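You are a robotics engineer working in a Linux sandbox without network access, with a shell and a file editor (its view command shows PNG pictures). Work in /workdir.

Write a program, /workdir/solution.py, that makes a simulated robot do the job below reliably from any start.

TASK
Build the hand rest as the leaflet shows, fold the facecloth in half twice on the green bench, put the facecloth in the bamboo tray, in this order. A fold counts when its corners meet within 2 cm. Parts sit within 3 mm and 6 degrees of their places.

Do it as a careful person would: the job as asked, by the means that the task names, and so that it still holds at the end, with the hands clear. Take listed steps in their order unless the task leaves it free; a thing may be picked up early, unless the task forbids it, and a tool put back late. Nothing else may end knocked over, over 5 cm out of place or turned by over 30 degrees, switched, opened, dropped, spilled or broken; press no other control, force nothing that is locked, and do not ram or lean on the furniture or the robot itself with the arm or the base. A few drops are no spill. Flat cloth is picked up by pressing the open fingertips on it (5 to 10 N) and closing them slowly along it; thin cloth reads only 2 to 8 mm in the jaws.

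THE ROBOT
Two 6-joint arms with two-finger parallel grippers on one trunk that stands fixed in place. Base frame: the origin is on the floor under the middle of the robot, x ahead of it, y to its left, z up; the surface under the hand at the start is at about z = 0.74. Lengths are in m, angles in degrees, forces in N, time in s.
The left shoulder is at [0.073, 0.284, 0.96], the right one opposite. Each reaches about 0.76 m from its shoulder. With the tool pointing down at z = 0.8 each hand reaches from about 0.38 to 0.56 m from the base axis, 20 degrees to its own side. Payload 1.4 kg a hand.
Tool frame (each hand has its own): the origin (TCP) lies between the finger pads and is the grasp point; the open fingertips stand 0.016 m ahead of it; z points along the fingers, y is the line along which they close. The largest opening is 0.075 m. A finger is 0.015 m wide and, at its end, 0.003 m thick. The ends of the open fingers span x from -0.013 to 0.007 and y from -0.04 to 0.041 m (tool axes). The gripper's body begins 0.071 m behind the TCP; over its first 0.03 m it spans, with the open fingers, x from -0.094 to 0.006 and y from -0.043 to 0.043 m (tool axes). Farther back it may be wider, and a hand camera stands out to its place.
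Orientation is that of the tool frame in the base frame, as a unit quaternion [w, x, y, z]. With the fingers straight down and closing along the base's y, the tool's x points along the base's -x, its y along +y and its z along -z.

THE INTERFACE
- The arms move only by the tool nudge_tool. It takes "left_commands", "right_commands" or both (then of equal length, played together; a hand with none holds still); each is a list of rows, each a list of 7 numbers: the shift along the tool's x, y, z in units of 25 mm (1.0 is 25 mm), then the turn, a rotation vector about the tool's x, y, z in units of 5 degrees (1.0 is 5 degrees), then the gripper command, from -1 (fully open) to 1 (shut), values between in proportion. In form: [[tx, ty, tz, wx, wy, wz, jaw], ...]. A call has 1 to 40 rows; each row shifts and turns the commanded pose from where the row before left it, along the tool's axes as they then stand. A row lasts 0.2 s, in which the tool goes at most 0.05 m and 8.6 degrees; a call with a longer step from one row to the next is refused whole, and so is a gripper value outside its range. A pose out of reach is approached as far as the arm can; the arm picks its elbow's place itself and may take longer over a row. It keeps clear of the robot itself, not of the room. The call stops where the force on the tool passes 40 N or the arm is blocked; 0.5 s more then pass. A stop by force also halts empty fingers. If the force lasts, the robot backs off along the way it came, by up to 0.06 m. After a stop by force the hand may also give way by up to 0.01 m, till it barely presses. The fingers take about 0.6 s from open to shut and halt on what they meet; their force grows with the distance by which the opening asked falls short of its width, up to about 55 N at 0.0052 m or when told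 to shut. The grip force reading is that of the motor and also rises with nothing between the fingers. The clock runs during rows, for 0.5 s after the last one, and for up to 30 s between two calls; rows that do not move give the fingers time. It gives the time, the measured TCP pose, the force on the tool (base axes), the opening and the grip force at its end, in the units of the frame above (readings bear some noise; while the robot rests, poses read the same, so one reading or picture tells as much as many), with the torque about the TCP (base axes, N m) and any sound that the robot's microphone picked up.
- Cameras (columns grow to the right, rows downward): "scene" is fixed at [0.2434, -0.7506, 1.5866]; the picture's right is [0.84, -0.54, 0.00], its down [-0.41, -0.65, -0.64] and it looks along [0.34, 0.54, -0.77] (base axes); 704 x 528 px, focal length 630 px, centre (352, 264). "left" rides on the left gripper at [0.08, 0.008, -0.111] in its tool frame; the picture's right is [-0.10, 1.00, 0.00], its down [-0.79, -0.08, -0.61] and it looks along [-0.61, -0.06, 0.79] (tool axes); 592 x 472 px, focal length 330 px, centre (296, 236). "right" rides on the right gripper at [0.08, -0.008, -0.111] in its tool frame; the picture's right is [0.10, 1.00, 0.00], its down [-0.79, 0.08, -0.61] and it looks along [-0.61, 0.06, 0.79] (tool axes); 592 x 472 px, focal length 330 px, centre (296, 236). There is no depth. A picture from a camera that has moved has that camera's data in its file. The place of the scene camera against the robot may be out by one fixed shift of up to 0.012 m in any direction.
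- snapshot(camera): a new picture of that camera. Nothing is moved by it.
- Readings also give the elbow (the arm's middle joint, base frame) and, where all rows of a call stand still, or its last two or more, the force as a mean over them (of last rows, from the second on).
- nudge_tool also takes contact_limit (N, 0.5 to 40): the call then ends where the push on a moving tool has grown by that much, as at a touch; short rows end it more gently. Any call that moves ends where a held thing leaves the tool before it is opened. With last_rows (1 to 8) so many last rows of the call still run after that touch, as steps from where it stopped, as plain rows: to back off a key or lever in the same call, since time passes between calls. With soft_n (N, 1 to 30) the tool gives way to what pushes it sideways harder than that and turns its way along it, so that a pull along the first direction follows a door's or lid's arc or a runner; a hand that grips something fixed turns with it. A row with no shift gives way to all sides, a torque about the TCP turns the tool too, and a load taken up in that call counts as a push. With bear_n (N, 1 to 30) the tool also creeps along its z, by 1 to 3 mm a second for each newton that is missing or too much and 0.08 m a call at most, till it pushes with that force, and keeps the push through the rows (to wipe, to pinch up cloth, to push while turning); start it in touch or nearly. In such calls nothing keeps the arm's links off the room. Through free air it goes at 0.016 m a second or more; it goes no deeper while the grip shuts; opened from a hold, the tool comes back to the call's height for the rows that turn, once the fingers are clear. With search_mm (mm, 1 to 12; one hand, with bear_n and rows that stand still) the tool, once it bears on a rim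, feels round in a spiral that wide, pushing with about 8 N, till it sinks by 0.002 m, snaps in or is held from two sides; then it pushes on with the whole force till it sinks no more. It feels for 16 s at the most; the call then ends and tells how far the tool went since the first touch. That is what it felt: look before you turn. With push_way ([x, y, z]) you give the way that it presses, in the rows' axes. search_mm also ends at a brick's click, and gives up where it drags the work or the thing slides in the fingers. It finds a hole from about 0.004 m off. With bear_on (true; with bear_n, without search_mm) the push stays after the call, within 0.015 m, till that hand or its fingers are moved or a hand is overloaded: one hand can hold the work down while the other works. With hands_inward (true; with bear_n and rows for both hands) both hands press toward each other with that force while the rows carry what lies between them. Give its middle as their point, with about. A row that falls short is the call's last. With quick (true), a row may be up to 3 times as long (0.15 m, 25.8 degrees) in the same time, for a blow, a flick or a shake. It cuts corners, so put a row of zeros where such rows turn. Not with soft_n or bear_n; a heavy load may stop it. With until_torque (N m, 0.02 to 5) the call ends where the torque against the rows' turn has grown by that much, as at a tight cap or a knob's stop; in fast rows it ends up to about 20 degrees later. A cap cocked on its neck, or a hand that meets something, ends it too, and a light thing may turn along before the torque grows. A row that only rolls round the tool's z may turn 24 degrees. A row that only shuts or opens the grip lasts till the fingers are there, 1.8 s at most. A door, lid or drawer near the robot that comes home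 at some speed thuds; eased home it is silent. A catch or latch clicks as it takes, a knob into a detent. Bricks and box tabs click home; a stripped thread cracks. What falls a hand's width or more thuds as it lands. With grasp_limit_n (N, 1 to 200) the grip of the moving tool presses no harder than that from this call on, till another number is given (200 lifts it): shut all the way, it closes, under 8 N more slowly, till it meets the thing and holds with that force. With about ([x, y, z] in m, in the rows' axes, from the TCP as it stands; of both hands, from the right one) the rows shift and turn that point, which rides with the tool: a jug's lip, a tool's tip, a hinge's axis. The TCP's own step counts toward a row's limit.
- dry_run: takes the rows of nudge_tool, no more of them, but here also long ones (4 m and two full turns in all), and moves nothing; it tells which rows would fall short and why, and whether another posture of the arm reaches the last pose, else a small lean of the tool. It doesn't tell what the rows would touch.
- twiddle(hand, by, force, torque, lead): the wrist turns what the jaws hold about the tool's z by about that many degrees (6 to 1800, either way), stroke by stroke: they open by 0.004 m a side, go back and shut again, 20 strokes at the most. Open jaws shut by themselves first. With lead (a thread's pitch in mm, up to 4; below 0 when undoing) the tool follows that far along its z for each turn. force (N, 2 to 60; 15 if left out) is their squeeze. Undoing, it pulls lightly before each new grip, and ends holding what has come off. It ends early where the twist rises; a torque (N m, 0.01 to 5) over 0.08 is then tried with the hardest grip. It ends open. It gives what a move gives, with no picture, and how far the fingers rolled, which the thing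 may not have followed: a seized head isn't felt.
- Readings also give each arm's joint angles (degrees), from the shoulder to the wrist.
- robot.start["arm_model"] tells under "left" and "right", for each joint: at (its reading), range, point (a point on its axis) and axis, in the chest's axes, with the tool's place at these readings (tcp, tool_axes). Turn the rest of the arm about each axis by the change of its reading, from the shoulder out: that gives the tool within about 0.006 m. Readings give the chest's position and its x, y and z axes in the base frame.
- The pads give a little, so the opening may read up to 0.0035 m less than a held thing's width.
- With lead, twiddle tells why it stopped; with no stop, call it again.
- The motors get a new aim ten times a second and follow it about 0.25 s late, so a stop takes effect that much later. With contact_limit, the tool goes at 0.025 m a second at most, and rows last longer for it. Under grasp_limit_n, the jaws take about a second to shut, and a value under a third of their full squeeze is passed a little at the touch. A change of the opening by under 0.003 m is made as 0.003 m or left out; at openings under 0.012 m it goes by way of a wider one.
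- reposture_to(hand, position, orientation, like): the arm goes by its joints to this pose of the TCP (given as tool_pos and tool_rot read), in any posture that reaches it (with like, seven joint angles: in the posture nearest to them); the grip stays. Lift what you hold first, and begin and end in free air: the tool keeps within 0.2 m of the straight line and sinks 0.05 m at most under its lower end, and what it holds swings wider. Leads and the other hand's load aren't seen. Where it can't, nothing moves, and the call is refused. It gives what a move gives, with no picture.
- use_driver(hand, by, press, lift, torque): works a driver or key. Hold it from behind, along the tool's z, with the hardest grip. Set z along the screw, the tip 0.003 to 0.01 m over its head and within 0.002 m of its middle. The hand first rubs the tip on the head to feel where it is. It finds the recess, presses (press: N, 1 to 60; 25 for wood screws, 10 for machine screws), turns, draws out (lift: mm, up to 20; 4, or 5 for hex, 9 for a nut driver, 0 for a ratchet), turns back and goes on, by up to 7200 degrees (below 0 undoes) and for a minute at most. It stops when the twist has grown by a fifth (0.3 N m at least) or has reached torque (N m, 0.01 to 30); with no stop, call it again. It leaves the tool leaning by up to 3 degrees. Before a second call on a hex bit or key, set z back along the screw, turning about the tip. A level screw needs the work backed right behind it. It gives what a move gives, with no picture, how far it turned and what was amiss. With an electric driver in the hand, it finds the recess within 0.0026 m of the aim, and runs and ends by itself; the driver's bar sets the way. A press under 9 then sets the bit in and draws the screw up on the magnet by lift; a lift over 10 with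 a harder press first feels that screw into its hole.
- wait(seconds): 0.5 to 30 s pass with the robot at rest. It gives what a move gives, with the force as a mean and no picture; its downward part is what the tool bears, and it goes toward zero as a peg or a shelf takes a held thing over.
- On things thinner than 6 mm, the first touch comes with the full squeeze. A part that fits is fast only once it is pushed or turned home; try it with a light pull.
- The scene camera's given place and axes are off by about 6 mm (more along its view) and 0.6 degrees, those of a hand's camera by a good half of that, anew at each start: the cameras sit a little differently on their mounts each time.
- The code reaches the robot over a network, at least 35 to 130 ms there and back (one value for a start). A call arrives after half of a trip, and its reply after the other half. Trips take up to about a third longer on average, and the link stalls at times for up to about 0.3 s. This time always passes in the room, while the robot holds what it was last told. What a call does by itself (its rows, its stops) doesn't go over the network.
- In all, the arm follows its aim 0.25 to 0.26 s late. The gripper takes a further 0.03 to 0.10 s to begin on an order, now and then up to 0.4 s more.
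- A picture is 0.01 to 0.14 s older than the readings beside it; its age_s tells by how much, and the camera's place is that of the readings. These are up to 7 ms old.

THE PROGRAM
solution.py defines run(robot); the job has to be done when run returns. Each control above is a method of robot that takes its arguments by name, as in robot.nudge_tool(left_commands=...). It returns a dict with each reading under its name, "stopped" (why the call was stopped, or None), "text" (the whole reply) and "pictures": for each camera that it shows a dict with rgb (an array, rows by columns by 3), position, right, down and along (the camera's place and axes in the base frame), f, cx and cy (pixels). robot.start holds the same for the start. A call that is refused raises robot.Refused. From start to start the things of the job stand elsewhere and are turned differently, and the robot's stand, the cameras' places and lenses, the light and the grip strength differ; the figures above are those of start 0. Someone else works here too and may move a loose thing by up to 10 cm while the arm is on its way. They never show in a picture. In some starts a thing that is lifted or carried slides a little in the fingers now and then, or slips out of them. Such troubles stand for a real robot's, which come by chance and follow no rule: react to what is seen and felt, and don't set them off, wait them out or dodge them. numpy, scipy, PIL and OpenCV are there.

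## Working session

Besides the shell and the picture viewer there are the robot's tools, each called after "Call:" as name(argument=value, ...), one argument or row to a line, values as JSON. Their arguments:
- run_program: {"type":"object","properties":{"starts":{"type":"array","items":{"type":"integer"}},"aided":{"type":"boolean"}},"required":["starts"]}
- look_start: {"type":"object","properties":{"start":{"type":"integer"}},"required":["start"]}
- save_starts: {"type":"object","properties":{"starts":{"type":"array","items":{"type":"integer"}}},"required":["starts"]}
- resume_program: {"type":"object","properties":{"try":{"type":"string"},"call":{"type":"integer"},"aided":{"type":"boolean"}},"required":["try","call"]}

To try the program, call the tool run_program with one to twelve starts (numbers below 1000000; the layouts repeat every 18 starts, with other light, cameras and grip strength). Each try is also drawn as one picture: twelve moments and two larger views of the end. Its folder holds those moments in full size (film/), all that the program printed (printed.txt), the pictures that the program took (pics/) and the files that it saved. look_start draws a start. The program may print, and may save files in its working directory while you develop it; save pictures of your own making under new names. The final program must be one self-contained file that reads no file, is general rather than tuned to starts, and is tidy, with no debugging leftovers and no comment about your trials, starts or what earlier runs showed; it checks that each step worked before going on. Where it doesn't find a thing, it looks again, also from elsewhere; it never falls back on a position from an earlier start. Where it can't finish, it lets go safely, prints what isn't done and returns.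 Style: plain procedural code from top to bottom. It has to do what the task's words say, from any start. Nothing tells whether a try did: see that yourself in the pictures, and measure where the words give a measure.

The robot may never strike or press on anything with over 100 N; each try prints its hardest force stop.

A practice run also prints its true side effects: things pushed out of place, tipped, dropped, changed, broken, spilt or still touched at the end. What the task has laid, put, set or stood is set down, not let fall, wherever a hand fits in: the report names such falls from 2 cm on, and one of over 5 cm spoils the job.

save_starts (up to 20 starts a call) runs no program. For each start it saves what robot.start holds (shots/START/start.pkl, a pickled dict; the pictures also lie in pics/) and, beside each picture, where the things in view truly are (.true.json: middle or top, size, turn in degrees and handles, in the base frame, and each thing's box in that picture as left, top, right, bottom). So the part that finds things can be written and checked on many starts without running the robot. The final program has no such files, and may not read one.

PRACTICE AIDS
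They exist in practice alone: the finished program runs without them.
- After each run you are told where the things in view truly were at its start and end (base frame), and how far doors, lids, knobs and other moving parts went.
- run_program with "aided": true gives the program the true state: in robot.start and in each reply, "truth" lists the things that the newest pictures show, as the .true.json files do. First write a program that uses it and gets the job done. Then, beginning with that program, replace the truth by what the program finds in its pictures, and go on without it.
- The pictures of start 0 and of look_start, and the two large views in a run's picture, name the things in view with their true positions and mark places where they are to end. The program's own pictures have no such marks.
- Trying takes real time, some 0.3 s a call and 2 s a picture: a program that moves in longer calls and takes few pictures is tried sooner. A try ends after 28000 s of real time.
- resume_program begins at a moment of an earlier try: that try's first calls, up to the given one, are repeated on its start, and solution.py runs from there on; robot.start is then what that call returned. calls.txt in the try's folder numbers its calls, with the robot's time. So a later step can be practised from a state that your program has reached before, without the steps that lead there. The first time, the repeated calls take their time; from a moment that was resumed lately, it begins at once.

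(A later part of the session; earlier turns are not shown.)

```bash
cd /workdir; python3 exp/m8.py 070; python3 exp/s16.py 070; python3 exp/s15.py 070
```

```text
216 48@195 p:59 p:59 s:57 s:63 p:63 p:64 s:69 s:67 s:67 s:85 H:100 F1:51[18,21]@643 R2(!39.6)(!40.8)(2.4)(2.4):99@760 F1:53[15,20]@828 R2(2.4)(2.4):99@908 F1:52[18,21]@984 F2:28[19,19]@1081 s:27
217 43@178 p:56 p:67 H:48 H*:79 H*:100 F1:53[17,21]@553 F2:28[15,19]@618 sR4(!39.6)(!40.3)(2.4)(2.4)**********:94@773 ***********:94 p********:94 s**********:94 *************:94 p**********:94 s**********:94 X the facecloth  **:94
219 *:45 p:59 p:66 p:71 H:62 p:63 s:92 H:100 F1:52[14,19]@540 R2(2.5)(2.4):100@620 F1:52[20,21]@695 F2:28[19,26]@760 sR4(!40.0)(!40.2)(!39.9)(2.5)(!39.6)(!39.8)(3.2)*:37@954 p:41 H:50 H:48 X the facecloth 
220 X the hand rest 
221 49@196 p:63 p:68 p:68 H:77 H:100 F1:51[19,21]@502 F2:28[21,28]@570 sR4(!39.7)(!40.0)(!40.0)(3.0)(2.4):49@729 H:51 p:70 H:100 F1:52[10,18]@980 F2:28[18,21]@1046 X the folds did 
223 50@176 p:57 p:69 p:71 p:72 H:78 H:100 F1:52[21,28]@498 R2(2.7)(3.4):100@577 F1:53[18,21]@645 F2:27[24,27]@713 sR4(!39.4)(2.4)(4.4):100@833 F1:53[16,22]@900 F2:27[20,29]@968 s:27 X the facecloth 
224 47@213 p:63 p:69 H:64 H:92 H:97 F1:53[18,18]@540 F2:28[17,26]@612 sR4(1.9)(2.9):98@721 F1:51[18,29]@798 R2(!40.3)(!40.3)(1.6)(3.5):98@914 F1:53[18,34]@992 R2(3.5)(3.2):99@1072 F1:51[8,34]@1150 X the folds did 
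226 48@180 p:64 p:72 p:68 H:78 H:100 F1:53[15,18]@477 F2:28[17,21]@546 s:27 p:36 p:44 p:44 H:99 F1:52[17,23]@923 R2(!39.8)(4.3)(!74.5)(!74.5):61@998 p:61 s:60 s:61 H:100 X the facecloth 
227 X the hand rest  ****:48
228 *:48 p:62 p:72 H:67 H:83 H:98 F1:50[56,81]@555 R2(3.9)(!74.5)(!74.5):51@605 p:51 s:51 H:97 F1:52[14,22]@799 R2(3.4)(2.5):95@882 H:100 F1:52[21,22]@1021 X the folds did 
229 48@194 p:65 p:71 p:70 H:67 p:66 s:66 s:62 s:59 s:62 p:66 K(!40.1)(!39.9)(4.0):38@608 p:38 s:38 s:38 s:38 s:39 H:56 H:100 F1:53[18,20]@946 R2(2.3)(2.5):100@1026 F1:53[14,16]@1101 X the folds did 
230 48@221 p:61 H:99 H:100 F1:51[17,19]@450 F2:28[17,20]@537 s:28 p:28 s:30 H:53 H:97 F1:52[15,17]@1012 F2:27[40,45]@1077 X the folds did 
070_216 @ 643 strip near(-20   3) far(-15  -7) FIT 316 145 6 5 22
070_216 @ 828 strip near( 18  -3) far( 13   4) FIT 313 148 10 7 22
070_216 @ 984 strip near( 19  -5) far( 17   4) FIT 313 147 9 5 21
                                               S( 15   5) T3( 14   5) T( -2   3)  T3-T( 17   2) s17 FIT 163 157 10 10 17
070_217 @ 553 strip near( 18  -7) far( 11   2) FIT 313 142 13 1 20
                                               S( 11   4) T3( 15  -1) T(  2   2)  T3-T( 13  -3) s14 FIT 157 153 5 21 15
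070_219 @ 540 strip near( 15 -10) far( 11   6) FIT 310 147 15 4 22
070_219 @ 695 strip near( 17  -9) far( 14   4) FIT 310 146 15 3 20
                                               S(  0   8) T3( 15   0) T( -5  -7)  T3-T( 20   8) s22 FIT 152 154 8 31 25
070_221 @ 502 strip near( 16  -7) far( 12   1) FIT 309 148 14 2 17
                                               S( 13   1) T3( 15   6) T( -8  -4)  T3-T( 24  10) s26 FIT 163 158 8 12 25
070_221 @ 980 strip near( 15  -6) far(  8   1) FIT 313 148 12 7 17
                                               S(  9   2) T3( 13   6) T( -4   8)  T3-T( 18  -1) s18 FIT 165 148 4 6 21
070_223 @ 498 strip near( 24 -12) far( 17   5) FIT 313 146 13 4 26
070_223 @ 645 strip near( 18  -8) far( 16   2) FIT 312 147 13 1 19
                                               S( 12   6) T3( 18   2) T( -5  10)  T3-T( 23  -7) s25 FIT 162 154 7 12 23
070_223 @ 900 strip near( 15  -2) far( 12  13) FIT 315 145 8 10 16
                                               S( 13  13) T3( 16  21) T(  5  17)  T3-T( 11   4) s19 FIT 155 148 5 21 15
070_224 @ 540 strip near( 16   0) far( 12   3) FIT 308 143 5 8 14
                                               S(  9   8) T3( 18   6) T(  9  -3)  T3-T(  8   9) s13 FIT 158 158 6 19 16
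070_224 @ 798 strip near( 24 -14) far( 17   0) FIT 311 147 20 8 31
070_224 @ 992 strip near( 25 -20) far( 17   0) FIT 306 145 22 5 30
070_224 @1150 strip near( 19 -26) far(  4  -3) FIT 298 147 15 17 30
070_226 @ 477 strip near( 14  -8) far( 13   1) FIT 311 149 11 5 17
                                               S( 12   3) T3( 11   8) T( -2   9)  T3-T( 13   0) s14 FIT 166 152 7 10 17
070_226 @ 923 strip near( 21  -7) far( 13   5) FIT 314 147 13 4 24
070_228 @ 555 strip near( 27  45) far( 19  77) FIT 301 130 20 40 35
070_228 @ 799 strip near( 18 -11) far( 13   1) FIT 308 146 16 3 23
070_228 @1021 strip near( 20  -4) far( 21   0) FIT 315 144 12 5 23
070_229 @ 946 strip near( 15  -9) far( 12 -10) FIT 308 150 20 1 19
070_229 @1101 strip near( 12  -6) far( 12   1) FIT 306 151 20 5 18
070_230 @ 450 strip near(-15   2) far(-18   0) FIT 316 149 15 5 19
                                               S(-11   0) T3(-16  12) T(  0  16)  T3-T(-15  -3) s16 FIT 162 148 3 8 15
070_230 @1012 strip near( 13  -7) far(  7 -10) FIT 308 148 16 8 19
                                               S(  7  -9) T3(  5  -3) T(-22  10)  T3-T( 28 -13) s31 FIT 159 149 12 8 36
216
  folded @1081 ( 15   4) ( 14   4) ( -2   3) s17 h7 FIT 163 157 10 10 17 16 3
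  fetched@1116 ( 15   4) ( 14   3) ( -2   3) s17 h1
  stowed @1173 ( 18   2) ( 21  -1) (  9 -14) s18 h-122 o0.0091 right 0 10 000000000  [-11.] [-10.5 -3.7 -3. ] -5 -117  FIT 167 158 16 12 17 13 11
217
  folded @ 618 ( 10   5) ( 15   0) (  1   3) s14 h-1 FIT 157 153 5 21 15 15 0
  fetched@ 642 ( 11   5) ( 16   0) (  2   2) s14 h-24
219
  folded @ 760 ( 15  -1) ( -6  -6) (  2   8) s22 h13 FIT 152 154 8 31 25 21 13
  fetched@ 784 ( 14  -1) ( -8  -8) (  1   8) s24 h4
220

221
  folded @ 570 ( 13  -1) ( 16   3) ( -9  -2) s26 h9 FIT 163 158 8 12 25 24 9
  fetched@ 597 ( 13   0) ( 16   3) (-10  -2) s28 h-9
  folded @1046 (  9   2) ( 13   6) ( -4   8) s18 h-3 FIT 165 148 4 6 21 21 3
223
  folded @ 713 ( 12   5) ( 18   0) ( -4  10) s25 h6 FIT 162 154 7 12 23 23 2
  fetched@ 738 ( 12   5) ( 17   0) ( -4   9) s24 h-2
  folded @ 968 ( 12  14) ( 14  23) (  3  18) s19 h0 FIT 155 148 5 21 15 9 11
  fetched@1007 ( 13  12) ( 14  22) (  2  16) s18 h-14
  stowed @1059 ( 20   7) ( 23  14) ( 10  -7) s25 h-52 o0.0085 right 0 10 000000000  [15.7] [-31.8 13. -3. ] -8 -43  FIT 164 167 15 12 17 11 12
  stowed @1079 ( 21   7) ( 23  16) (  5 -14) s36 h-54 o0.0085 right 0 10 000000000  [13.6] [-26.8 13. -3. ] -9 -43  FIT 165 168 16 20 28 18 21
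  stowed @1100 ( 20   8) ( 23  16) (  1 -17) s41 h-55 o0.0085 right 0 10 000000000  [11.9] [-23.3 12.4 -3. ] -9 -43  FIT 163 170 20 24 36 23 27
  stowed @1121 ( 20   7) ( 23  15) (  0 -18) s41 h-55 o0.0085 right 0 10 000000000  [11.6] [-22.7 12.4 -3. ] -11 -43  FIT 163 168 16 24 35 22 27
224
  folded @ 612 ( 11   6) ( 19   1) (  8  -5) s13 h22 FIT 158 158 6 19 16 11 11
  fetched@ 638 ( 12   4) ( 17  -2) (  3 -10) s16 h2
226
  folded @ 546 ( 12   2) ( 11   7) ( -2   9) s14 h5 FIT 166 152 7 10 17 17 -0
  fetched@ 583 ( 12   1) ( 13   7) ( -2   7) s16 h-5
  stowed @ 640 ( 17  -4) ( 24  -2) (  9 -16) s20 h-116 o0.009 right 0 10 000000000  [3.9] [-20.1 5. -3. ] -12 -105  FIT 168 158 19 14 22 15 16
227

228

229

230
  folded @ 537 ( 11   0) (  9  16) ( -5  10) s16 h-2 FIT 162 148 3 8 15 15 2
  fetched@ 569 ( 12   0) ( 10  15) ( -6   7) s18 h-11
  stowed @ 623 ( 16  -7) ( 20   7) (  3 -16) s29 h-108 o0.0086 right 0 10 000000000  [18.] [-33.5 3.1 -3. ] -13 -96  FIT 168 157 13 11 19 15 12
  stowed @ 643 ( 16  -6) ( 21   8) (  2 -22) s36 h-111 o0.0086 right 0 10 000000000  [12.6] [-24.8 4.3 -3. ] -14 -96  FIT 167 157 14 18 25 17 19
  stowed @ 663 ( 17  -6) ( 21   7) (  1 -27) s40 h-112 o0.0086 right 0 10 000000000  [10.4] [-20.9 3.7 -3. ] -15 -96  FIT 165 160 17 20 28 19 20
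  stowed @ 684 ( 17  -6) ( 21   7) (  1 -27) s40 h-111 o0.0086 right 0 10 000000000  [9.8] [-20.5 4. -3. ] -15 -96  FIT 165 159 17 20 29 19 21
  folded @1077 (  6  -9) (  5  -3) (-21  11) s31 h14 FIT 159 149 12 8 36 35 6
```

```bash
cd /workdir && grep -v TRUTH runs/070_start220/log.txt | cut -c1-150 | head -24; echo ....; grep -v TRUTH runs/070_start220/log.txt | cut -c1-150 | tail -5; echo; grep -v TRUTH runs/070_start227/log.txt | cut -c1-170 | head -50
```

```text
[  10.7] locate right 0.8948162794113159 356 [ 0.3614 -0.2327  0.7564]
[  10.7]   loose [('l', [69.4, 62.0, 7.5], 0.0), ('b', [0.1, 25.4, 5.8], 1.0), ('c', [-55.1, -51.7, 7.5], 1.0)]
[  16.2]   tray 0.94 327
[  16.2]   loose [('l', [70.2, 61.6, 7.2], -0.0), ('b', [-0.3, 24.3, 6.5], 1.0), ('c', [-55.9, -50.7, 7.4], 1.0)]
[  20.7]   tray 0.89 342
[  20.7]   loose [('l', [51.6, 62.3, 7.6], 0.0), ('b', [-0.2, 24.9, 6.9], 1.0), ('c', [-55.0, -51.9, 7.3], 1.0)]
[  20.7] ===== 0 leg right 431 [51.6 62.3  7.6] lean 130.0
[  25.2]   tray 0.74 139
[  25.2]   part 0.73 62 -0.01 [-0.  -0.2  2.5  0.5  0.  -0. ] err [ 14.  178.8 -23.4]
[  29.9]   tray 0.9 337
[  29.9]   loose [('b', [-0.1, 24.3, 6.5], 1.0), ('c', [-55.9, -51.8, 7.6], 1.0)]
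[  33.7]   tray 0.88 348
[  33.7]   loose [('l', [69.3, 62.2, 7.2], 0.0), ('b', [-0.2, 24.4, 6.7], 1.0), ('c', [-55.9, -50.6, 7.5], 1.0)]
[  38.2]   tray 0.9 343
[  38.2]   loose [('l', [60.5, 62.3, 7.5], 0.0), ('b', [-0.2, 24.8, 6.9], 1.0), ('c', [-56.1, -51.8, 7.7], 1.0)]
[  38.2] ===== 0 leg right 428 [60.5 62.3  7.5] lean 130.0
[  42.8]   tray 0.81 132
[  42.8]   part 0.77 62 -0.08 [-0.1 -0.2 -0.4  1.1 -0.1  0. ] err [ 20.1 178.8 -23.4]
[  47.7]   tray 0.89 336
[  47.7]   loose [('l', [70.5, 61.0, 7.5], -0.0), ('b', [-0.0, 24.2, 6.7], 1.0), ('c', [-55.0, -51.7, 7.4], 1.0)]
[  51.2]   tray 0.93 326
[  51.2]   loose [('l', [70.1, 61.9, 7.2], -0.0), ('b', [-0.3, 24.4, 6.4], 1.0), ('c', [-55.9, -50.8, 7.3], 1.0)]
[  55.6]   tray 0.89 343
[  55.6]   loose [('l', [70.1, 61.9, 7.2], -0.0), ('b', [-0.2, 24.8, 7.0], 1.0), ('c', [-55.1, -52.0, 7.5], 1.0)]
....
[ 314.5]   tray 0.88 91
[ 314.5]   part 0.94 30 0.07 [ 0.1 -0.3 -3.3  0.9  0.  -0. ] err [ 24.5 179.1 -23.8]
[ 319.0]   tray 0.89 318
[ 319.0]   loose [('l', [69.1, 61.1, 7.6], -0.0), ('l', [9.5, 62.3, 7.5], 0.0), ('b', [-0.1, 24.2, 6.7], 1.0), ('c', [-55.8, -51.7, 7.7], 1.0), ('c', 
[ 319.0] FAILED the hand rest is not complete

[  10.2] locate right 0.9159648418426514 381 [ 0.331  -0.2432  0.7564]
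[  10.2]   loose [('l', [39.9, -116.2, 30.6], 1.0), ('b', [-0.1, 24.7, 6.6], 1.0), ('c', [57.2, -52.0, 7.9], 1.0), ('c', [-56.6, -52.3, 8.0], 1.0)]
[  15.4]   tray 0.92 348
[  15.4]   loose [('l', [39.7, -116.7, 31.0], 1.0), ('l', [-49.7, -115.9, 30.6], 1.0), ('b', [0.4, 24.6, 6.5], 1.0), ('c', [56.7, -51.8, 8.0], 1.0), ('c', [-55.9, -52.2, 
[  15.4] ===== 0 leg right 82 [ -49.7 -115.9   30.6] lean 25.0
[  21.6]   tray 0.93 140
[  21.6]   part 0.87 103 0.98 [ 0.   0.6  0.2 -0.   0.1 -0.2] err [-0.4  1.1 -0.3]
[  24.9]   tray 0.92 99
[  24.9]   part 0.75 103 0.97 [-0.3  0.3  0.4  0.   0.4 -0.2] err [-0.2  1.5  0.1]
[  26.8] closed     r p=[ 0.4054 -0.3481  0.7981] err=[-0.1 -0.7  1.9] rot=[0.2 0.  0.2] F=[1.4, -0.8, 1.4] open=0.0227 ff=58.9 stop=None
[  32.1]   tray 0.86 203
[  32.1]   hand [(0.51, 46, 1.39, [0.5, 0.4, -0.5]), (0.88, 50, 1.8, [0.6, -2.3, -4.2])] SLID err [-8.7 12.5 17.6]
[  33.6]   tray 0.87 175
[  33.6]   hand [(0.84, 50, 1.75, [-0.2, -0.2, 0.6]), (0.87, 42, 1.77, [2.7, -4.2, 3.0])]  err [-9.1 14.4 16.7]
[  35.0]   tray 0.86 158
[  35.0]   hand [(0.85, 50, 1.7, [-0.6, -0.2, -0.2]), (0.89, 49, 1.76, [2.6, -6.2, 0.4])]  err [-11.2  15.4  14.1]
[  41.3]   over [-3.   5.2 20.9  1.3  0.8  0.2]
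[  41.3]   tray 0.88 150
[  41.3]   hand [(0.85, 51, 1.71, [-0.8, -0.6, -0.1]), (0.85, 50, 1.71, [-0.3, -1.6, -0.1])]  err [-12.7  16.6  11.5]
[  42.7]   tray 0.87 171
[  42.7]   hand [(0.85, 50, 1.72, [-1.0, -0.3, -0.6]), (0.86, 50, 1.72, [-1.9, 1.3, -0.8])]  err [-12.9  17.6  10.7]
[  44.1]   tray 0.86 186
[  44.1]   hand [(0.86, 50, 1.72, [-1.0, -0.4, -0.3]), (0.87, 49, 1.75, [0.9, -4.0, 0.0])]  err [-13.   17.4   9.9]
[  50.5]   over [ 1.3 -2.4 15.6 -0.8 -0.3 -0.1]
[  55.4]   cut short: stopped in row 5 (right hand): it sank and bears again, or is held from two sides; the com
[  55.4] pressed    r p=[ 0.1765 -0.2831  0.7876] err=[0. 0. 0.] rot=[0. 0. 0.] F=[-1.0, -0.3, 0.3] open=0.0227 ff=60.2 stop=stopped in row 5 (right hand): it sank and be
[  55.4]   high -8.3 [-7.1 11.2 -8.3 -1.2 -0.  -0. ]
[  56.6] eased      r p=[ 0.1805 -0.2827  0.7843] err=[0. 0. 0.] rot=[0. 0. 0.] F=[-0.3, -0.6, 0.2] open=0.0227 ff=59.7 stop=stopped in row 3 (right hand): the force on t
[  62.2]   tray 0.83 333
[  62.2]   sits 0 0.43 75 0.21 [ 3.1 -3.7  0.5 -0.1 -0.8  0. ] off 6.0 [([-60.3, 93.2, 23.0], 39, 90), ([41.4, -115.9, 31.0], 0, 0)]
[  65.5]   tray 0.94 325
[  65.5]   sits 0 0.85 80 0.49 [-0.4  2.3  1.4  1.4 -0.3  0.1] off 2.3 [([-60.3, 93.2, 23.0], 39, 90), ([41.4, -115.9, 31.0], 0, 0)]
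[  65.5] ===== 1 leg right 13 [  39.7 -116.7   31. ] lean 0.0
[  69.2]   tray 0.94 147
[  69.2]   part 0.92 103 0.93 [-1.2  0.8 -0.1 -0.  -0.  -0.1] err [-1.4  0.6 -0.1]
[  72.4]   tray 0.95 106
[  72.4]   part 0.94 103 0.91 [ 0.1  0.1 -0.2 -0.1 -0.  -0.3] err [-1.3  0.5 -0.3]
[  74.2] closed     r p=[ 0.4366 -0.2602  0.7972] err=[ 2.1 -0.4  3.3] rot=[ 0.2 -0.7 -0.2] F=[-1.2, -1.0, 0.5] open=0.0227 ff=59.5 stop=None
[  78.6]   tray 0.89 202
[  78.6]   hand [(0.96, 50, 1.95, [-0.5, -0.8, 0.5]), (0.96, 48, 1.95, [-1.1, -0.0, 1.3])]  err [ 0.2 -1.6 -0.8]
[  80.0]   tray 0.88 189
[  80.0]   hand [(0.92, 50, 1.92, [-0.4, -0.8, 0.5]), (0.93, 48, 1.93, [-1.2, 0.2, 1.5])]  err [-0.1 -1.4 -0.8]
[  81.4]   tray 0.89 180
[  81.4]   hand [(0.85, 51, 1.84, [-0.4, -0.5, 0.2]), (0.92, 48, 1.92, [-1.3, -1.0, 2.5])]  err [ 0.3 -1.7 -1. ]
[  82.8]   over [ 0.3 -0.  19.4 -0.2  0.   0.1]
[  85.4] pressed    r p=[ 0.2378 -0.1485  0.7957] err=[ 1.6 -1.1 14.9] rot=[ 0.2 -0.2 -0.4] F=[-0.2, -1.4, 19.7] open=0.0227 ff=59.0 stop=None
[  85.4]   high -2.4 [ 0.6 -0.5 -2.4  0.2  0.3 -0. ]
[  86.3] eased      r p=[ 0.2371 -0.1488  0.7974] err=[0. 0. 0.] rot=[0. 0. 0.] F=[1.1, 0.2, -0.3] open=0.0227 ff=59.5 stop=stopped in row 1 (right hand): the force on th
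[  91.9]   tray 0.85 322
[  91.9]   sits 0 0.47 77 0.23 [-5.7 -0.8  2.7  2.   1.2  0. ] off 6.4 [([-60.3, 93.2, 23.0], 39, 90), ([70.4, 111.5, 31.0], 0, 0)]
```

```bash
cd /workdir && cat src/g_build.py
```

```text
# ---------------------------------------------------------------- the hand rest

GRIP_HEIGHT = dict(leg=0.010, bridge=0.0025, cushion=0.0045)
BRIDGE = 2


def locate_tray(hand, guesses, load=None):
    """Look where the tray is thought to be, and round about, till all of it is seen; calibrate the hand on it."""
    spots = list(guesses) + [np.array([x, y * np.sign(S["arm"][hand]["base"][1]), BENCH_Z])
                             for x, y in ((0.42, 0.3), (0.42, 0.05), (0.35, 0.5), (0.55, 0.2))]
    for _ in range(8):
        if not spots:
            break
        travel(hand, vantage(hand, spots.pop(0), 0.40), load, MAX_OPENING if load is None else None)
        view = look(hand)
        fit = search_tray(view)
        log('locate', hand, fit['share'], fit['count'], fit['T'][:3, 3])  #dev
        if fit["share"] > 0.78 and fit["count"] > (250 if S["built"] else 330):
            moved = offset(tray(), fit["T"])
            if not S["bamboo"] or hand in S["bamboo"] or np.linalg.norm(moved[:2]) > 0.06 or abs(moved[5]) > 0.2:
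                loosen(TRAY, np.eye(3), 0.0)
                S["x"][TRAY] = [*fit["T"][:2, 3], np.radians(heading_of(fit["T"][:3, 0]))]
            if see_tray(view, part_boxes(), fit["T"])["good"]:
                if hand not in S["bamboo"]:
                    note_bamboo(view)
                if hand in S["bamboo"]:
                    return view
        if fit["share"] > 0.7 and len(guesses) < 4:
            guesses = [*guesses, fit["T"][:3, 3]]
            spots.insert(0, fit["T"][:3, 3] + 0.03 * way(120 * len(guesses)))
    raise Unfinished("the tray was not found")


def find_tray(start):
    """First finding of the tray, beginning with what the pictures at the start suggest."""
    views = [hand_view(hand, start["pictures"][hand]) for hand in HANDS] + [view_of(start["pictures"]["scene"])]
    fit = max((search_tray(view) for view in views), key=lambda fit: fit["merit"] + fit["count"] / 3000)
    hand = min(HANDS, key=lambda h: np.linalg.norm(fit["T"][:3, 3] - S["arm"][h]["base"]))
    park(other(hand))
    return locate_tray(hand, [fit["T"][:3, 3]])


def tray_view(hand, more=()):
    """A picture from where the hand is, set right by the tray; None if the tray is not where it was."""
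    view = look(hand)
    fit = see_tray(view, part_boxes() + list(more))
    log('  tray', round(fit['share'], 2), fit['count'])  #dev
    return view if fit["good"] or fit["count"] < 60 else None


def overview(hand, swing=0.0, aside=(0, 0, 0), distance=0.36, more=()):
    if hand in S["bamboo"]:
        travel(hand, vantage(hand, tray()[:3, 3] + aside, distance, swing), width=MAX_OPENING)
        view = tray_view(hand, more)
        if view:
            return view
    return locate_tray(hand, [tray()[:3, 3]])


def alike(a, b, within=0.012):
    return a["kind"] == b["kind"] and np.linalg.norm(a["T"][:3, 3] - b["T"][:3, 3]) < within


def on_tray(part):
    return bool((np.abs(part["T"][:2, 3]) < np.array(TRAY_SIZE[:2]) / 2).all())


def believable(part):
    """What looks like a part off the tray counts once it is seen from two sides; nothing counts that near looks have belied twice."""
    twice = any(alike(part, old, 0.008) and np.linalg.norm(part["eye"] - old["eye"]) > 0.06 for old in S["glimpsed"])
    S["glimpsed"].append(dict(part))
    return (on_tray(part) or twice) and sum(alike(part, gone) for gone in S["mistaken"]) < 2


def note_parts(view):
    """Bring the list of loose parts up to date with a picture."""
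    built = [(tray() @ part["T"], SIZE[part["kind"]]) for part in S["built"].values()]
    for kind in SIZE:
        found = list(filter(believable, [dict(kind=kind, T=inverse(tray()) @ T, eye=view["T"][:3, 3]) for T in find_parts(view, kind, built)]))
        missed = [part for part in S["loose"] if part["kind"] == kind and not any(alike(part, new, 0.035) for new in found)]
        left = sum(seat[0] == kind for index, seat in enumerate(SEATS) if index not in S["built"])
        S["loose"] = [part for part in S["loose"] if part["kind"] != kind] + sorted(found + missed, key=on_tray, reverse=True)[:left]
    log('  loose', [(p['kind'][0], mm(p['T'][:3, 3]).tolist(), round(float(p['T'][2, 2]), 1)) for p in S['loose']])  #dev


def loose_parts(hand, kind):
    """The known loose parts of this kind; while parts are missing, look for them from several sides."""
    looks = [(30, (0, 0, 0)), (-30, (0, 0, 0)), (35, 0.13 * way(-90)), (-35, 0.13 * way(90)), (0, 0.14 * way(180)), (0, 0.12 * way(0))]
    for count, (swing, aside) in enumerate(looks + [(None, None)]):
        parts = [part for part in S["loose"] if part["kind"] == kind]
        if parts and (count >= 2 or len(S["loose"]) + len(S["built"]) == len(SEATS)):
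            return parts
        if swing is None:
            raise Unfinished("no loose %s was found" % kind)
        if count == 3:
            S["mistaken"].clear()
        note_parts(overview(hand, swing, aside))


def seat_pose(index):
    """Where a part is to sit; a cushion's place goes by the bridge as it was last seen."""
    kind, middle, _ = SEATS[index]
    if kind == "cushion" and BRIDGE in S["built"]:
        return tray() @ S["built"][BRIDGE]["T"] @ frame(np.eye(3), np.subtract(middle, SEATS[BRIDGE][1]))
    return tray() @ frame(np.eye(3), middle)


def likes(kind, T):
    """The poses that look the same as T and leave the part's y axis level."""
    if kind != "leg":
        return [T @ frame(turn(UP, yaw), 0) for yaw in (0, 180)]
    axis = T[:3, 2] * np.sign(T[2, 2] or 1)
    if axis[2] > 0.9:
        return [frame(np.column_stack([np.cross(y, axis), y, axis]), T[:3, 3])
                for y in (unit(np.cross(axis, way(yaw))) for yaw in range(0, 360, 15))]
    return [frame(np.column_stack([np.cross(y, z), y, z]), T[:3, 3])
            for z in (axis, -axis) for y in (unit(np.cross(UP, axis)), unit(np.cross(axis, UP)))]


def grip_on(kind, pitch):
    """The tool's pose in the frame of a part that it holds."""
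    T = down_pose([0, 0, GRIP_HEIGHT[kind] + 0.012 * (abs(pitch) > 45)], 0, pitch)
    return shifted(T, 0.002 * T[:3, 0] - (0.008 - 0.002 * (kind == "leg")) * T[:3, 2])


def jaws_for(kind):
    return min(SIZE[kind][1] + 0.022, MAX_OPENING)


def awkwardness(hand, T, width, boxes):
    """Cost of working at a pose: little reach or room left, a leaning tool, little of the tray in view."""
    lean = np.degrees(np.arccos(np.clip(-T[2, 2], -1, 1)))
    if lean > 66:
        return 1e4
    reach = min(slack(hand, T, width), slack(hand, shifted(T, 0.05 * UP), width) + 2)
    if reach < -18:
        return 1e3 - reach
    room = clearance(apply(T, gripper_points(width)), boxes)
    c = apply(inverse(T @ S["mount"][hand]) @ tray(), TRAY_EDGES["p"][::6])
    u, v = (c[:, :2] / np.maximum(c[:, 2:], 0.01)).T
    seen = ((np.abs(u) < 0.88) & (v > -0.7) & (v < 0.4 * np.abs(u) - 0.1)).mean()
    return 15 * max(0, 9 - reach) + 3e4 * max(0, 0.002 - room) + lean / 2 + 0.05 * abs(joints(hand, T)[0][5]) + 40 * max(0, 0.4 - seen)


def plan_grip(hand, part, index):
    """The grip that best suits both taking the part and seating it: cost, the tool in the part's frame, the part."""
    kind, boxes, plans = part["kind"], obstacles(part), []
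    T = tray() @ part["T"]
    for pitch in range(-25, 36, 5) if abs(T[2, 2]) > 0.9 else [-65, -60, -55, -50, 50, 55, 60, 65]:
        grip = grip_on(kind, pitch)
        put = min(awkwardness(hand, G @ grip, SIZE[kind][1] + 0.012, boxes) for G in likes(kind, seat_pose(index)))
        plans += [(put + awkwardness(hand, P @ grip, jaws_for(kind), boxes), inverse(T) @ P @ grip, part) for P in likes(kind, T)]
    return min(plans, key=lambda plan: plan[0])


def follow_part(hand, part):
    """Look at a loose part from near by; False if it is no longer there."""
    view = tray_view(hand)
    if not view:
        return False
    doubt = spread(0.003, 0.003, 0.002, 2, 2, 3) if part.get("perched") else spread(0.004, 0.004, 0.0005, 0.3, 0.3, 3)
    fit = fit_part(view, part["kind"], tray() @ part["T"], doubt, part_boxes(part))
    log('  part', round(fit['share'], 2), fit['count'], round(fit['colour'], 2), mm(offset(tray() @ part['T'], fit['T'])), off_truth(part['kind'], fit['T']))  #dev
    if fit["good"]:
        part["T"] = inverse(tray()) @ fit["T"]
    else:
        S["mistaken"].append(part)
    return fit["good"]


def forget(part):
    S["loose"] = [known for known in S["loose"] if known is not part]


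def holding(hand, kind):
    return SIZE[kind][1] - 0.009 < opening(hand) < SIZE[kind][1] + 0.004


def take_part(hand, part, grip):
    """Pick a part up; gives its pose in the tool's frame, or None if it was gone or is not held."""
    kind = part["kind"]
    goal = lambda height=0.0: shifted(tray() @ part["T"] @ grip, height * UP)
    travel(hand, goal(0.05), width=jaws_for(kind))
    there = follow_part(hand, part)
    if there:
        correct(hand, goal(0.03))
        there = not correct(hand, goal())["stopped"]
        settle(hand, goal(), 0.002)
        there = there and follow_part(hand, part)
    forget(part)
    if there:
        settle(hand, goal(), 0.003)
        held = inverse(here(hand)) @ tray() @ part["T"]
        squared = Rotation.from_rotvec(np.cross(held[:3, :3] @ grip[:3, 1], [0, 1, 0])).as_matrix()
        set_jaws(hand, 0.0, 4)
        show('closed', hand)  #dev
        if holding(hand, kind):
            return frame(squared @ held[:3, :3], held[:3, 3] * [1, 0, 1])
        set_jaws(hand, jaws_for(kind), 3)
    go(hand, shifted(here(hand), 0.06 * UP), speed=0.1)
    return None


def in_hand(view, kind, held):
    """How the part lies in the fingers, and whether it has slid from where it was held."""
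    tool, T = view["tool"], view["tool"] @ held
    edges = edges_of(kind, min(1.0, (opening(view["hand"]) + 0.0013) / SIZE[kind][1]))
    near = fit_edges(view, edges, T, in_axes(held[:3, :3], spread(0.001, 0.001, 0.001, 0.5, 0.7, 0.5)), scales=SCALES[2:])
    far = best_fit(view, edges, T, in_axes(held[:3, :3], spread(0.007, 0.001, 0.007, 0.5, 8, 0.5)), (), 8, 0.95, (-0.5, 0.5, -1, 1))
    worth = [fit["share"] + colour_match(view, kind, fit["T"], []) for fit in (near, far)]
    slid = near["share"] < 0.65 and far["share"] > 0.7 and (worth[1] > worth[0] + 0.25 or far["share"] > max(0.93, near["share"] + 0.4))
    log('  hand', [(round(f['share'], 2), f['count'], round(w, 2), mm(np.kron(np.eye(2), held[:3, :3]) @ offset(T, f['T']))[[0, 2, 4]].tolist()) for f, w in zip((near, far), worth)], 'SLID' * int(slid), off_truth(kind, (far if slid else near)['T']))  #dev
    return inverse(tool) @ (far if slid else near)["T"], slid or np.linalg.norm(offset(T, near["T"])[:3]) > 0.0025


def see_bridge(view, blockers):
    """Bring the seated bridge's pose up to date, for it has some play on its legs."""
    bridge, seat = S["built"][BRIDGE], seat_pose(BRIDGE)
    fit = best_fit(view, edges_of("bridge"), tray() @ bridge["T"], spread(0.001, 0.001, 0.0005, 0.2, 0.2, 0.4), blockers + part_boxes(bridge))
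    log('  bridge', round(fit['share'], 2), fit['count'], mm(offset(seat, fit['T'])), off_truth('bridge', fit['T']))  #dev
    if fit["share"] > 0.6 and fit["count"] > 30 and np.linalg.norm(offset(seat, fit["T"])[:3]) < 0.005:
        bridge["T"] = inverse(tray()) @ fit["T"]


def seat_part(hand, index, held):
    """Carry the part to its place and sink it in; True if it was felt to go home, None if it left the fingers on the way."""
    kind, _, depth = SEATS[index]
    if held[2, 2] > 0:
        held = held @ frame(turn([1, 0, 0], 180), 0)
    spin = inverse(seat_pose(index)) @ min(likes(kind, seat_pose(index)), key=lambda G: awkwardness(
        hand, G @ inverse(held), SIZE[kind][1] + 0.012, obstacles()))
    taken = held
    goal = lambda gap: shifted(seat_pose(index) @ spin @ inverse(held), (depth + gap) * UP)
    travel(hand, goal(0.016), apply(held, SURFACE[kind][::3]), speed=0.13)
    for attempt in range(4):
        for gap in (0.011, 0.007, 0.004):
            if not holding(hand, kind):
                return None
            view = tray_view(hand, [(here(hand) @ held, SIZE[kind])])
            if not view:
                view = locate_tray(hand, [tray()[:3, 3]], apply(held, SURFACE[kind][::3]))
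                travel(hand, goal(0.016), apply(held, SURFACE[kind][::3]), speed=0.13)
                continue
            held, slid = in_hand(view, kind, taken)
            taken = held if slid else taken
            if kind == "cushion":
                see_bridge(view, [(view["tool"] @ held, SIZE[kind])])
            correct(hand, goal(gap))
        for _ in range(4):
            if np.linalg.norm((here(hand) @ held)[:2, 3] - seat_pose(index)[:2, 3]) > 0.0007:
                correct(hand, goal(0.003))
        log('  over', mm(offset(seat_pose(index) @ spin, here(hand) @ held)))  #dev
        if np.linalg.norm((here(hand) @ held)[:2, 3] - seat_pose(index)[:2, 3]) > 0.004 and attempt < 3:
            continue
        if attempt % 2 == 0:
            move(hand, shifted(S["aim"][hand], -(depth + 0.022) * UP), speed=0.03)
        else:
            play({hand: [S["aim"][hand]] * 5}, bear_n=12, search_mm=4, push_way=list(map(float, -pose(hand)[2, :3])))
        high = (here(hand) @ held)[2, 3] - seat_pose(index)[2, 3]
        show('pressed', hand); log('  high', round(high * 1000, 1), mm(offset(seat_pose(index) @ spin, here(hand) @ held)))  #dev
        ease_off(hand)
        show('eased', hand)  #dev
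        if high < max(0.25 * depth, 0.002) or attempt == 3:
            return bool(high < max(0.25 * depth, 0.002))
        rise(hand, depth + 0.012 - high)


def misfit(view, index):
    """By how much the part's outline lies off its place in the picture (None if little of it is seen), and its pose."""
    kind, seat = SEATS[index][0], seat_pose(index)
    others = [(shifted(B, -0.0015 * UP), size) for B, size in part_boxes() if np.linalg.norm(B[:3, 3] - seat[:3, 3]) > 0.01]
    others += [(tray() @ frame(np.eye(3), TRAY_BOXES[0][0]), TRAY_BOXES[0][1])]
    fit = fit_part(view, kind, seat, spread(0.003, 0.003, 0.003, 2.5, 2.5, 2), others)
    X, u, across, _ = seen_edges(view, edges_of(kind), fit["T"], others)
    if len(X) < 30:
        return None, fit["T"]
    shift = ((u - project(view, apply(seat @ inverse(fit["T"]), X))) * across).sum(1)
    off = np.percentile(np.abs(shift) * np.linalg.norm(X - view["T"][:3, 3], axis=1) / view["f"], 90)
    log('  sits', index, round(fit['share'], 2), fit['count'], round(fit['colour'], 2), mm(offset(seat, fit['T'])), 'off', round(off * 1000, 1), in_tray(kind))  #dev
    return off if fit["share"] > 0.6 and (fit["colour"] > 0.2 or fit["share"] > 0.8) else np.inf, fit["T"]


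def inspect(hand, indices):
    """Look at these parts from the side of the rest; one that two pictures show out of place counts as loose again."""
    seat = seat_pose(BRIDGE)
    swing = wrap(heading_of(seat[:3, 1]) - heading_of(seat[:3, 3] - S["arm"][hand]["base"]), 180)
    swing = float(np.clip(swing, -45, 45))
    doubted = {index: [] for index in indices}
    for turned in (swing, 0.4 * swing - 25 * np.sign(swing or 1), 0.7 * swing):
        view = overview(hand, turned, 0.8 * (seat[:3, 3] - tray()[:3, 3]), 0.28)
        if max(S["built"]) > BRIDGE:
            see_bridge(view, [])
        for index in list(doubted):
            off, T = misfit(view, index)
            if off is not None:
                doubted[index].append((off, T))
                if off < (0.0036 if S["built"][index]["home"] else 0.0017):
                    del doubted[index]
        if all(len(sightings) >= 2 for sightings in doubted.values()):
            break
    for index, sightings in doubted.items():
        if sightings:
            off, T = min(sightings, key=lambda sighting: sighting[0])
            part = S["built"].pop(index)
            if np.isfinite(off):
                S["loose"].append(dict(part, T=inverse(tray()) @ T, perched=True))
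    return view


def build_hand_rest(hand):
    for _ in range(14):
        missing = [index for index in range(len(SEATS)) if index not in S["built"]]
        if not missing:
            return
        index, kind = missing[0], SEATS[missing[0]][0]
        parts = loose_parts(hand, kind)
        parts = [part for part in parts if part.get("perched")] or parts
        cost, grip, part = min((plan_grip(hand, part, index) for part in parts), key=lambda plan: plan[0])
        log('=====', index, kind, hand, round(cost), mm(part['T'][:3, 3]), 'lean', np.degrees(np.arccos(min(1, -grip[2, 2]))).round())  #dev
        if cost > 1000:
            forget(part)
            continue
        held = take_part(hand, part, grip)
        if held is not None:
            home = seat_part(hand, index, held)
            set_jaws(hand, SIZE[kind][1] + 0.014, 3)
            rise(hand, 0.05)
            if home is not None:
                S["built"][index] = dict(kind=kind, T=inverse(tray()) @ seat_pose(index), home=home)
                loosen(TRAY, np.diag([0.001, 0.001, 0.007]) ** 2)
                inspect(hand, [k for k in S["built"] if SEATS[k][0] == kind])
        if index not in S["built"] and not any(part.get("perched") for part in S["loose"]):
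            note_parts(overview(hand))
    raise Unfinished("the hand rest is not complete")
```

```bash
cd /workdir && cat src/e_find.py; ls runs/070_start220 | head -8; ls runs/070_start227 | sed -n 1,16p
```

```text
# ---------------------------------------------------------------- finding the tray and the parts

def tray_guesses(view, count=8, step=0.004):
    """Likely poses of the tray, by sliding its outline over the picture as seen from above."""
    grid, pixels, seen = top_view(view, BENCH_Z + TRAY_SIZE[2], (0.0, -0.85), (0.9, 0.85), step)
    flat = cv2.GaussianBlur(np.log(sample(view["smooth"], pixels)), (0, 0), 0.6)
    gx, gy = np.gradient(flat, axis=(0, 1))
    lines = ((gx + 1j * gy) ** 2).sum(2)
    lines *= ndimage.binary_erosion(seen, iterations=2) / (np.abs(lines) + 0.01)
    green = ramp(flat[..., 1] - flat[..., 0], 0, 0.08) * seen
    layers = [cv2.GaussianBlur(a.astype(np.float32), (0, 0), 1.2) for a in (lines.real, lines.imag, seen, green)]
    upper = TRAY_EDGES["facing"] == 0
    inside = np.array([[x, y, 0] for x in np.linspace(-0.1, 0.1, 7) for y in np.linspace(-0.125, 0.125, 7)])
    found = []
    for yaw in range(0, 360, 4):
        R = turn(UP, yaw)
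        normals = (TRAY_EDGES["n"][upper] @ R.T @ [1, 1j, 0]) ** 2
        sums = []
        for layer, points, weights in zip(layers, [TRAY_EDGES["p"][upper]] * 3 + [inside], (normals.real, normals.imag, 1, 1)):
            kernel = np.zeros((95, 95), np.float32)
            np.add.at(kernel, tuple(np.round((points @ R.T)[:, :2] / step + 47).astype(int).T), weights)
            sums.append(cv2.filter2D(layer, -1, kernel, borderType=cv2.BORDER_CONSTANT))
        score = (sums[0] + sums[1] - 3 * sums[3]) / (sums[2] + 120)
        at = np.unravel_index(score.argmax(), score.shape)
        found.append((score[at], yaw, grid[at] - UP * TRAY_SIZE[2] / 2))
    guesses = []
    for _, yaw, p in sorted(found, key=lambda f: -f[0]):
        if all(abs(wrap(yaw - a)) > 6 or np.linalg.norm(p - b) > 0.015 for a, b in guesses):
            guesses.append((yaw, p))
    return [frame(turn(UP, yaw), p) for yaw, p in guesses[:count]]


def search_tray(view):
    """The best fit of the tray anywhere in a picture whose camera's place is only roughly known."""
    doubt = spread(0.01, 0.01, 0.012, 3.5, 3.5, 3.0)
    fits = [best_fit(view, TRAY_EDGES, guess, doubt, [(guess @ part["T"], np.add(SIZE[part["kind"]], 0.01)) for part in S["built"].values()], 3)
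            for guess in tray_guesses(view)]
    return max(fits, key=lambda fit: fit["merit"])


def tints(pixels):
    """Redness, yellowness and brightness, as logarithms."""
    r, g, b = np.moveaxis(np.log(pixels), -1, 0)
    return np.stack([r - g, g - b, g], -1)


def tints_at(view, spots):
    """The tints of those places on the tray that the picture shows."""
    spots = apply(tray(), spots)
    pixels = project(view, spots)
    seen = sample(view["free"], pixels, nearest=True) > 0
    for B, size in part_boxes():
        seen &= ~behind(view, spots, B, size)
    return tints(sample(view["smooth"], pixels))[seen]


def note_bamboo(view):
    """Keep the colour of the tray's deck, against which the parts' colours are judged.
    Where bright light has washed the red out of it, the well's floor tells how much is missing."""
    deck = tints_at(view, [[x, y, 0.011] for x in np.linspace(-0.1, 0.1, 21) for y in (0.082, 0.09, 0.13, 0.137)])
    floor = tints_at(view, [[*np.add(WELL_MIDDLE, (x, y)), WELL_FLOOR] for x in np.linspace(-0.09, 0.09, 15) for y in np.linspace(-0.09, 0.09, 15)])
    if min(len(deck), len(floor)) > 20:
        deck = np.median(deck, axis=0)
        deck[0] += max(np.median((floor - deck) @ [1, -0.65, 0]) - 0.045, 0)
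        S["bamboo"][view["hand"]] = deck


def likeness(view, kind):
    """How much each pixel has the colour of this kind of part, from 0 to 1."""
    if kind not in view:
        red, yellow, light = np.moveaxis(tints(view["smooth"]) - S["bamboo"][view["hand"]], -1, 0)
        brown = red - 0.65 * yellow
        view[kind] = dict(
            leg=ramp(yellow, 0.10, 0.25),
            bridge=ramp(brown, 0.07, 0.14) * ramp(brown, 0.5, 0.4) * ramp(light, 0.2, -0.1),
            cushion=ramp(yellow, -0.045, -0.125) * ramp(red, -0.34, -0.28) * ramp(brown, 0.22, 0.14) * ramp(light, -1.0, -0.6),
        )[kind].astype(np.float32)
    return view[kind]


def colour_match(view, kind, T, blockers):
    """By how much the part's colour is stronger within its outline than round it; 0 if little of it is in view."""
    points = silhouette(SURFACE[kind], apply(inverse(T), view["T"][:3, 3]))
    means = []
    for spots in (np.vstack([points["p"] * 0.4, points["p"] * 0.75]), points["p"] + 0.005 * points["n"]):
        spots = apply(T, spots)
        pixels = project(view, spots)
        seen = sample(view["free"], pixels, nearest=True) > 0
        for B, size in blockers:
            seen &= ~behind(view, spots, B, size)
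        if seen.mean() < 0.25:
            return 0.0
        means.append(sample(likeness(view, kind), pixels[seen]).mean())
    return float(means[0] - means[1])


def floor_under(p):
    """Height of what a part rests on here: the tray's well, its rim and deck, or the bench."""
    local = apply(inverse(tray()), p)[:2]
    if (np.abs(local - WELL_MIDDLE) < np.array(WELL_SIZE) / 2).all():
        return tray()[2, 3] + WELL_FLOOR
    return BENCH_Z + TRAY_SIZE[2] * (np.abs(local) < np.array(TRAY_SIZE[:2]) / 2).all()


def in_axes(R, doubt):
    """A covariance given in outer axes, in the axes of a part that is turned by R."""
    M = np.kron(np.eye(2), R.T)
    return M @ doubt @ M.T


def fit_part(view, kind, T, doubt, blockers):
    """Fit a part near T (doubt in the base's axes); its merit counts both outline and colour."""
    fit = best_fit(view, edges_of(kind), T, in_axes(T[:3, :3], doubt), blockers, 3, 0.92, (0, -0.8, 0.8, -1.6, 1.6))
    fit["colour"] = colour_match(view, kind, fit["T"], blockers)
    fit["good"] = fit["count"] >= 25 and fit["share"] > 0.45 and fit["colour"] > 0.35 and fit["share"] + fit["colour"] > 1.1
    fit["merit"] += fit["colour"]
    return fit


def paint_boxes(image, view, boxes, value):
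    for B, size in boxes:
        corners = apply(B, np.array(np.meshgrid(*[(-s / 2, s / 2) for s in size])).reshape(3, -1).T)
        if apply(inverse(view["T"]), corners)[:, 2].min() > 0.02:
            cv2.fillConvexPoly(image, cv2.convexHull(np.clip(project(view, corners), -3000, 3000).astype(np.int32)), value)


def find_parts(view, kind, blockers):
    """All loose parts of this kind in the picture, standing or lying."""
    like = likeness(view, kind) * view["free"]
    paint_boxes(like, view, blockers, 0)
    votes = (2 * like - 1) * view["free"]
    count, _, stats, middles = cv2.connectedComponentsWithStats(
        cv2.morphologyEx((like > 0.5).astype(np.uint8), cv2.MORPH_OPEN, np.ones((7, 7), np.uint8)))
    found = []
    for k in np.argsort(-stats[1:, 4])[:8] + 1:
        spot = on_plane(view, middles[k], BENCH_Z + 0.02)
        area = stats[k, 4] * (np.linalg.norm(spot - view["T"][:3, 3]) / view["f"]) ** 2
        if np.linalg.norm(spot - tray()[:3, 3]) > 0.33 or spot[0] < 0.17 or not 0.1 < area / (max(SIZE[kind]) * SIZE[kind][1]) < 5:
            continue
        fits = []
        for R0 in (np.eye(3), turn([0, 1, 0] if kind == "leg" else [1, 0, 0], 90)):
            height = np.abs(R0[2]) @ SIZE[kind] / 2
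            options = [best_cover(view, votes, kind, turn(UP, yaw) @ R0, height, middles[k])
                       for yaw in (range(0, 180, 10) if kind != "leg" or R0[2, 2] < 0.5 else [0])]
            T = max(options, key=lambda option: option[0])[1]
            fits.append(fit_part(view, kind, T, spread(0.005, 0.005, 0.001, 0.5, 0.5, 6), blockers))
            fits[-1]["merit"] += 0.25 * R0[2, 2]
        found.append(max(fits, key=lambda fit: fit["merit"]))
        found[-1]["merit"] += 0.4 * (floor_under(found[-1]["T"][:3, 3]) > BENCH_Z)
        log('   cand', kind, [(round(f['share'], 2), round(f['colour'], 2), f['count'], mm(apply(inverse(tray()), f['T'][:3, 3])).tolist()) for f in fits]) if S.get('verbose') else 0  #dev
    kept = []
    for fit in sorted(found, key=lambda fit: -fit["merit"]):
        if fit["good"] and fit["share"] + fit["colour"] > 1.25 and all(np.linalg.norm(fit["T"][:3, 3] - T[:3, 3]) > max(SIZE[kind]) * 0.4 for T in kept):
            kept.append(fit["T"])
    return kept


def best_cover(view, votes, kind, R, height, pixel):
    """Slide a part's outline over the votes near a pixel; gives the votes that it gathers at best, and its pose."""
    def resting(at):
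        return frame(R, on_plane(view, at, floor_under(on_plane(view, at, BENCH_Z + 0.015 + height)) + height))
    coloured = SURFACE[kind][(SURFACE[kind] @ R[2] > 0) | (kind != "cushion")]
    hull = cv2.convexHull((project(view, apply(resting(pixel), coloured)) - pixel).astype(np.float32) / 2)
    reach = int(min(np.abs(hull).max(), 150)) + 2
    shape = np.zeros((2 * reach + 1, 2 * reach + 1), np.float32)
    cv2.fillConvexPoly(shape, np.round(hull + reach).astype(np.int32), 1)
    near = np.arange(-int(1.6 * reach), int(1.6 * reach) + 1) * 2.0
    sums = cv2.matchTemplate(sample(votes, np.stack(np.meshgrid(near, near), -1) + pixel, nearest=True), shape, cv2.TM_CCORR)
    _, most, _, at = cv2.minMaxLoc(sums)
    return most, resting(pixel + near[np.array(at) + reach])


def part_boxes(but=None):
    """Pose and size of each known part that is not in a hand."""
    return [(tray() @ part["T"], SIZE[part["kind"]]) for part in S["loose"] + list(S["built"].values()) if part is not but]
calls.pkl
calls.txt
film
film.png
log.txt
pics
printed.txt
snap_001_right_locate_tray.pkl
calls.pkl
calls.txt
film
film.png
log.txt
pics
printed.txt
snap_001_right_locate_tray.pkl
snap_002_right_tray_view.pkl
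snap_003_right_tray_view.pkl
snap_004_right_tray_view.pkl
snap_005_right_tray_view.pkl
snap_006_right_tray_view.pkl
snap_007_right_tray_view.pkl
snap_008_right_tray_view.pkl
snap_009_right_tray_view.pkl
```

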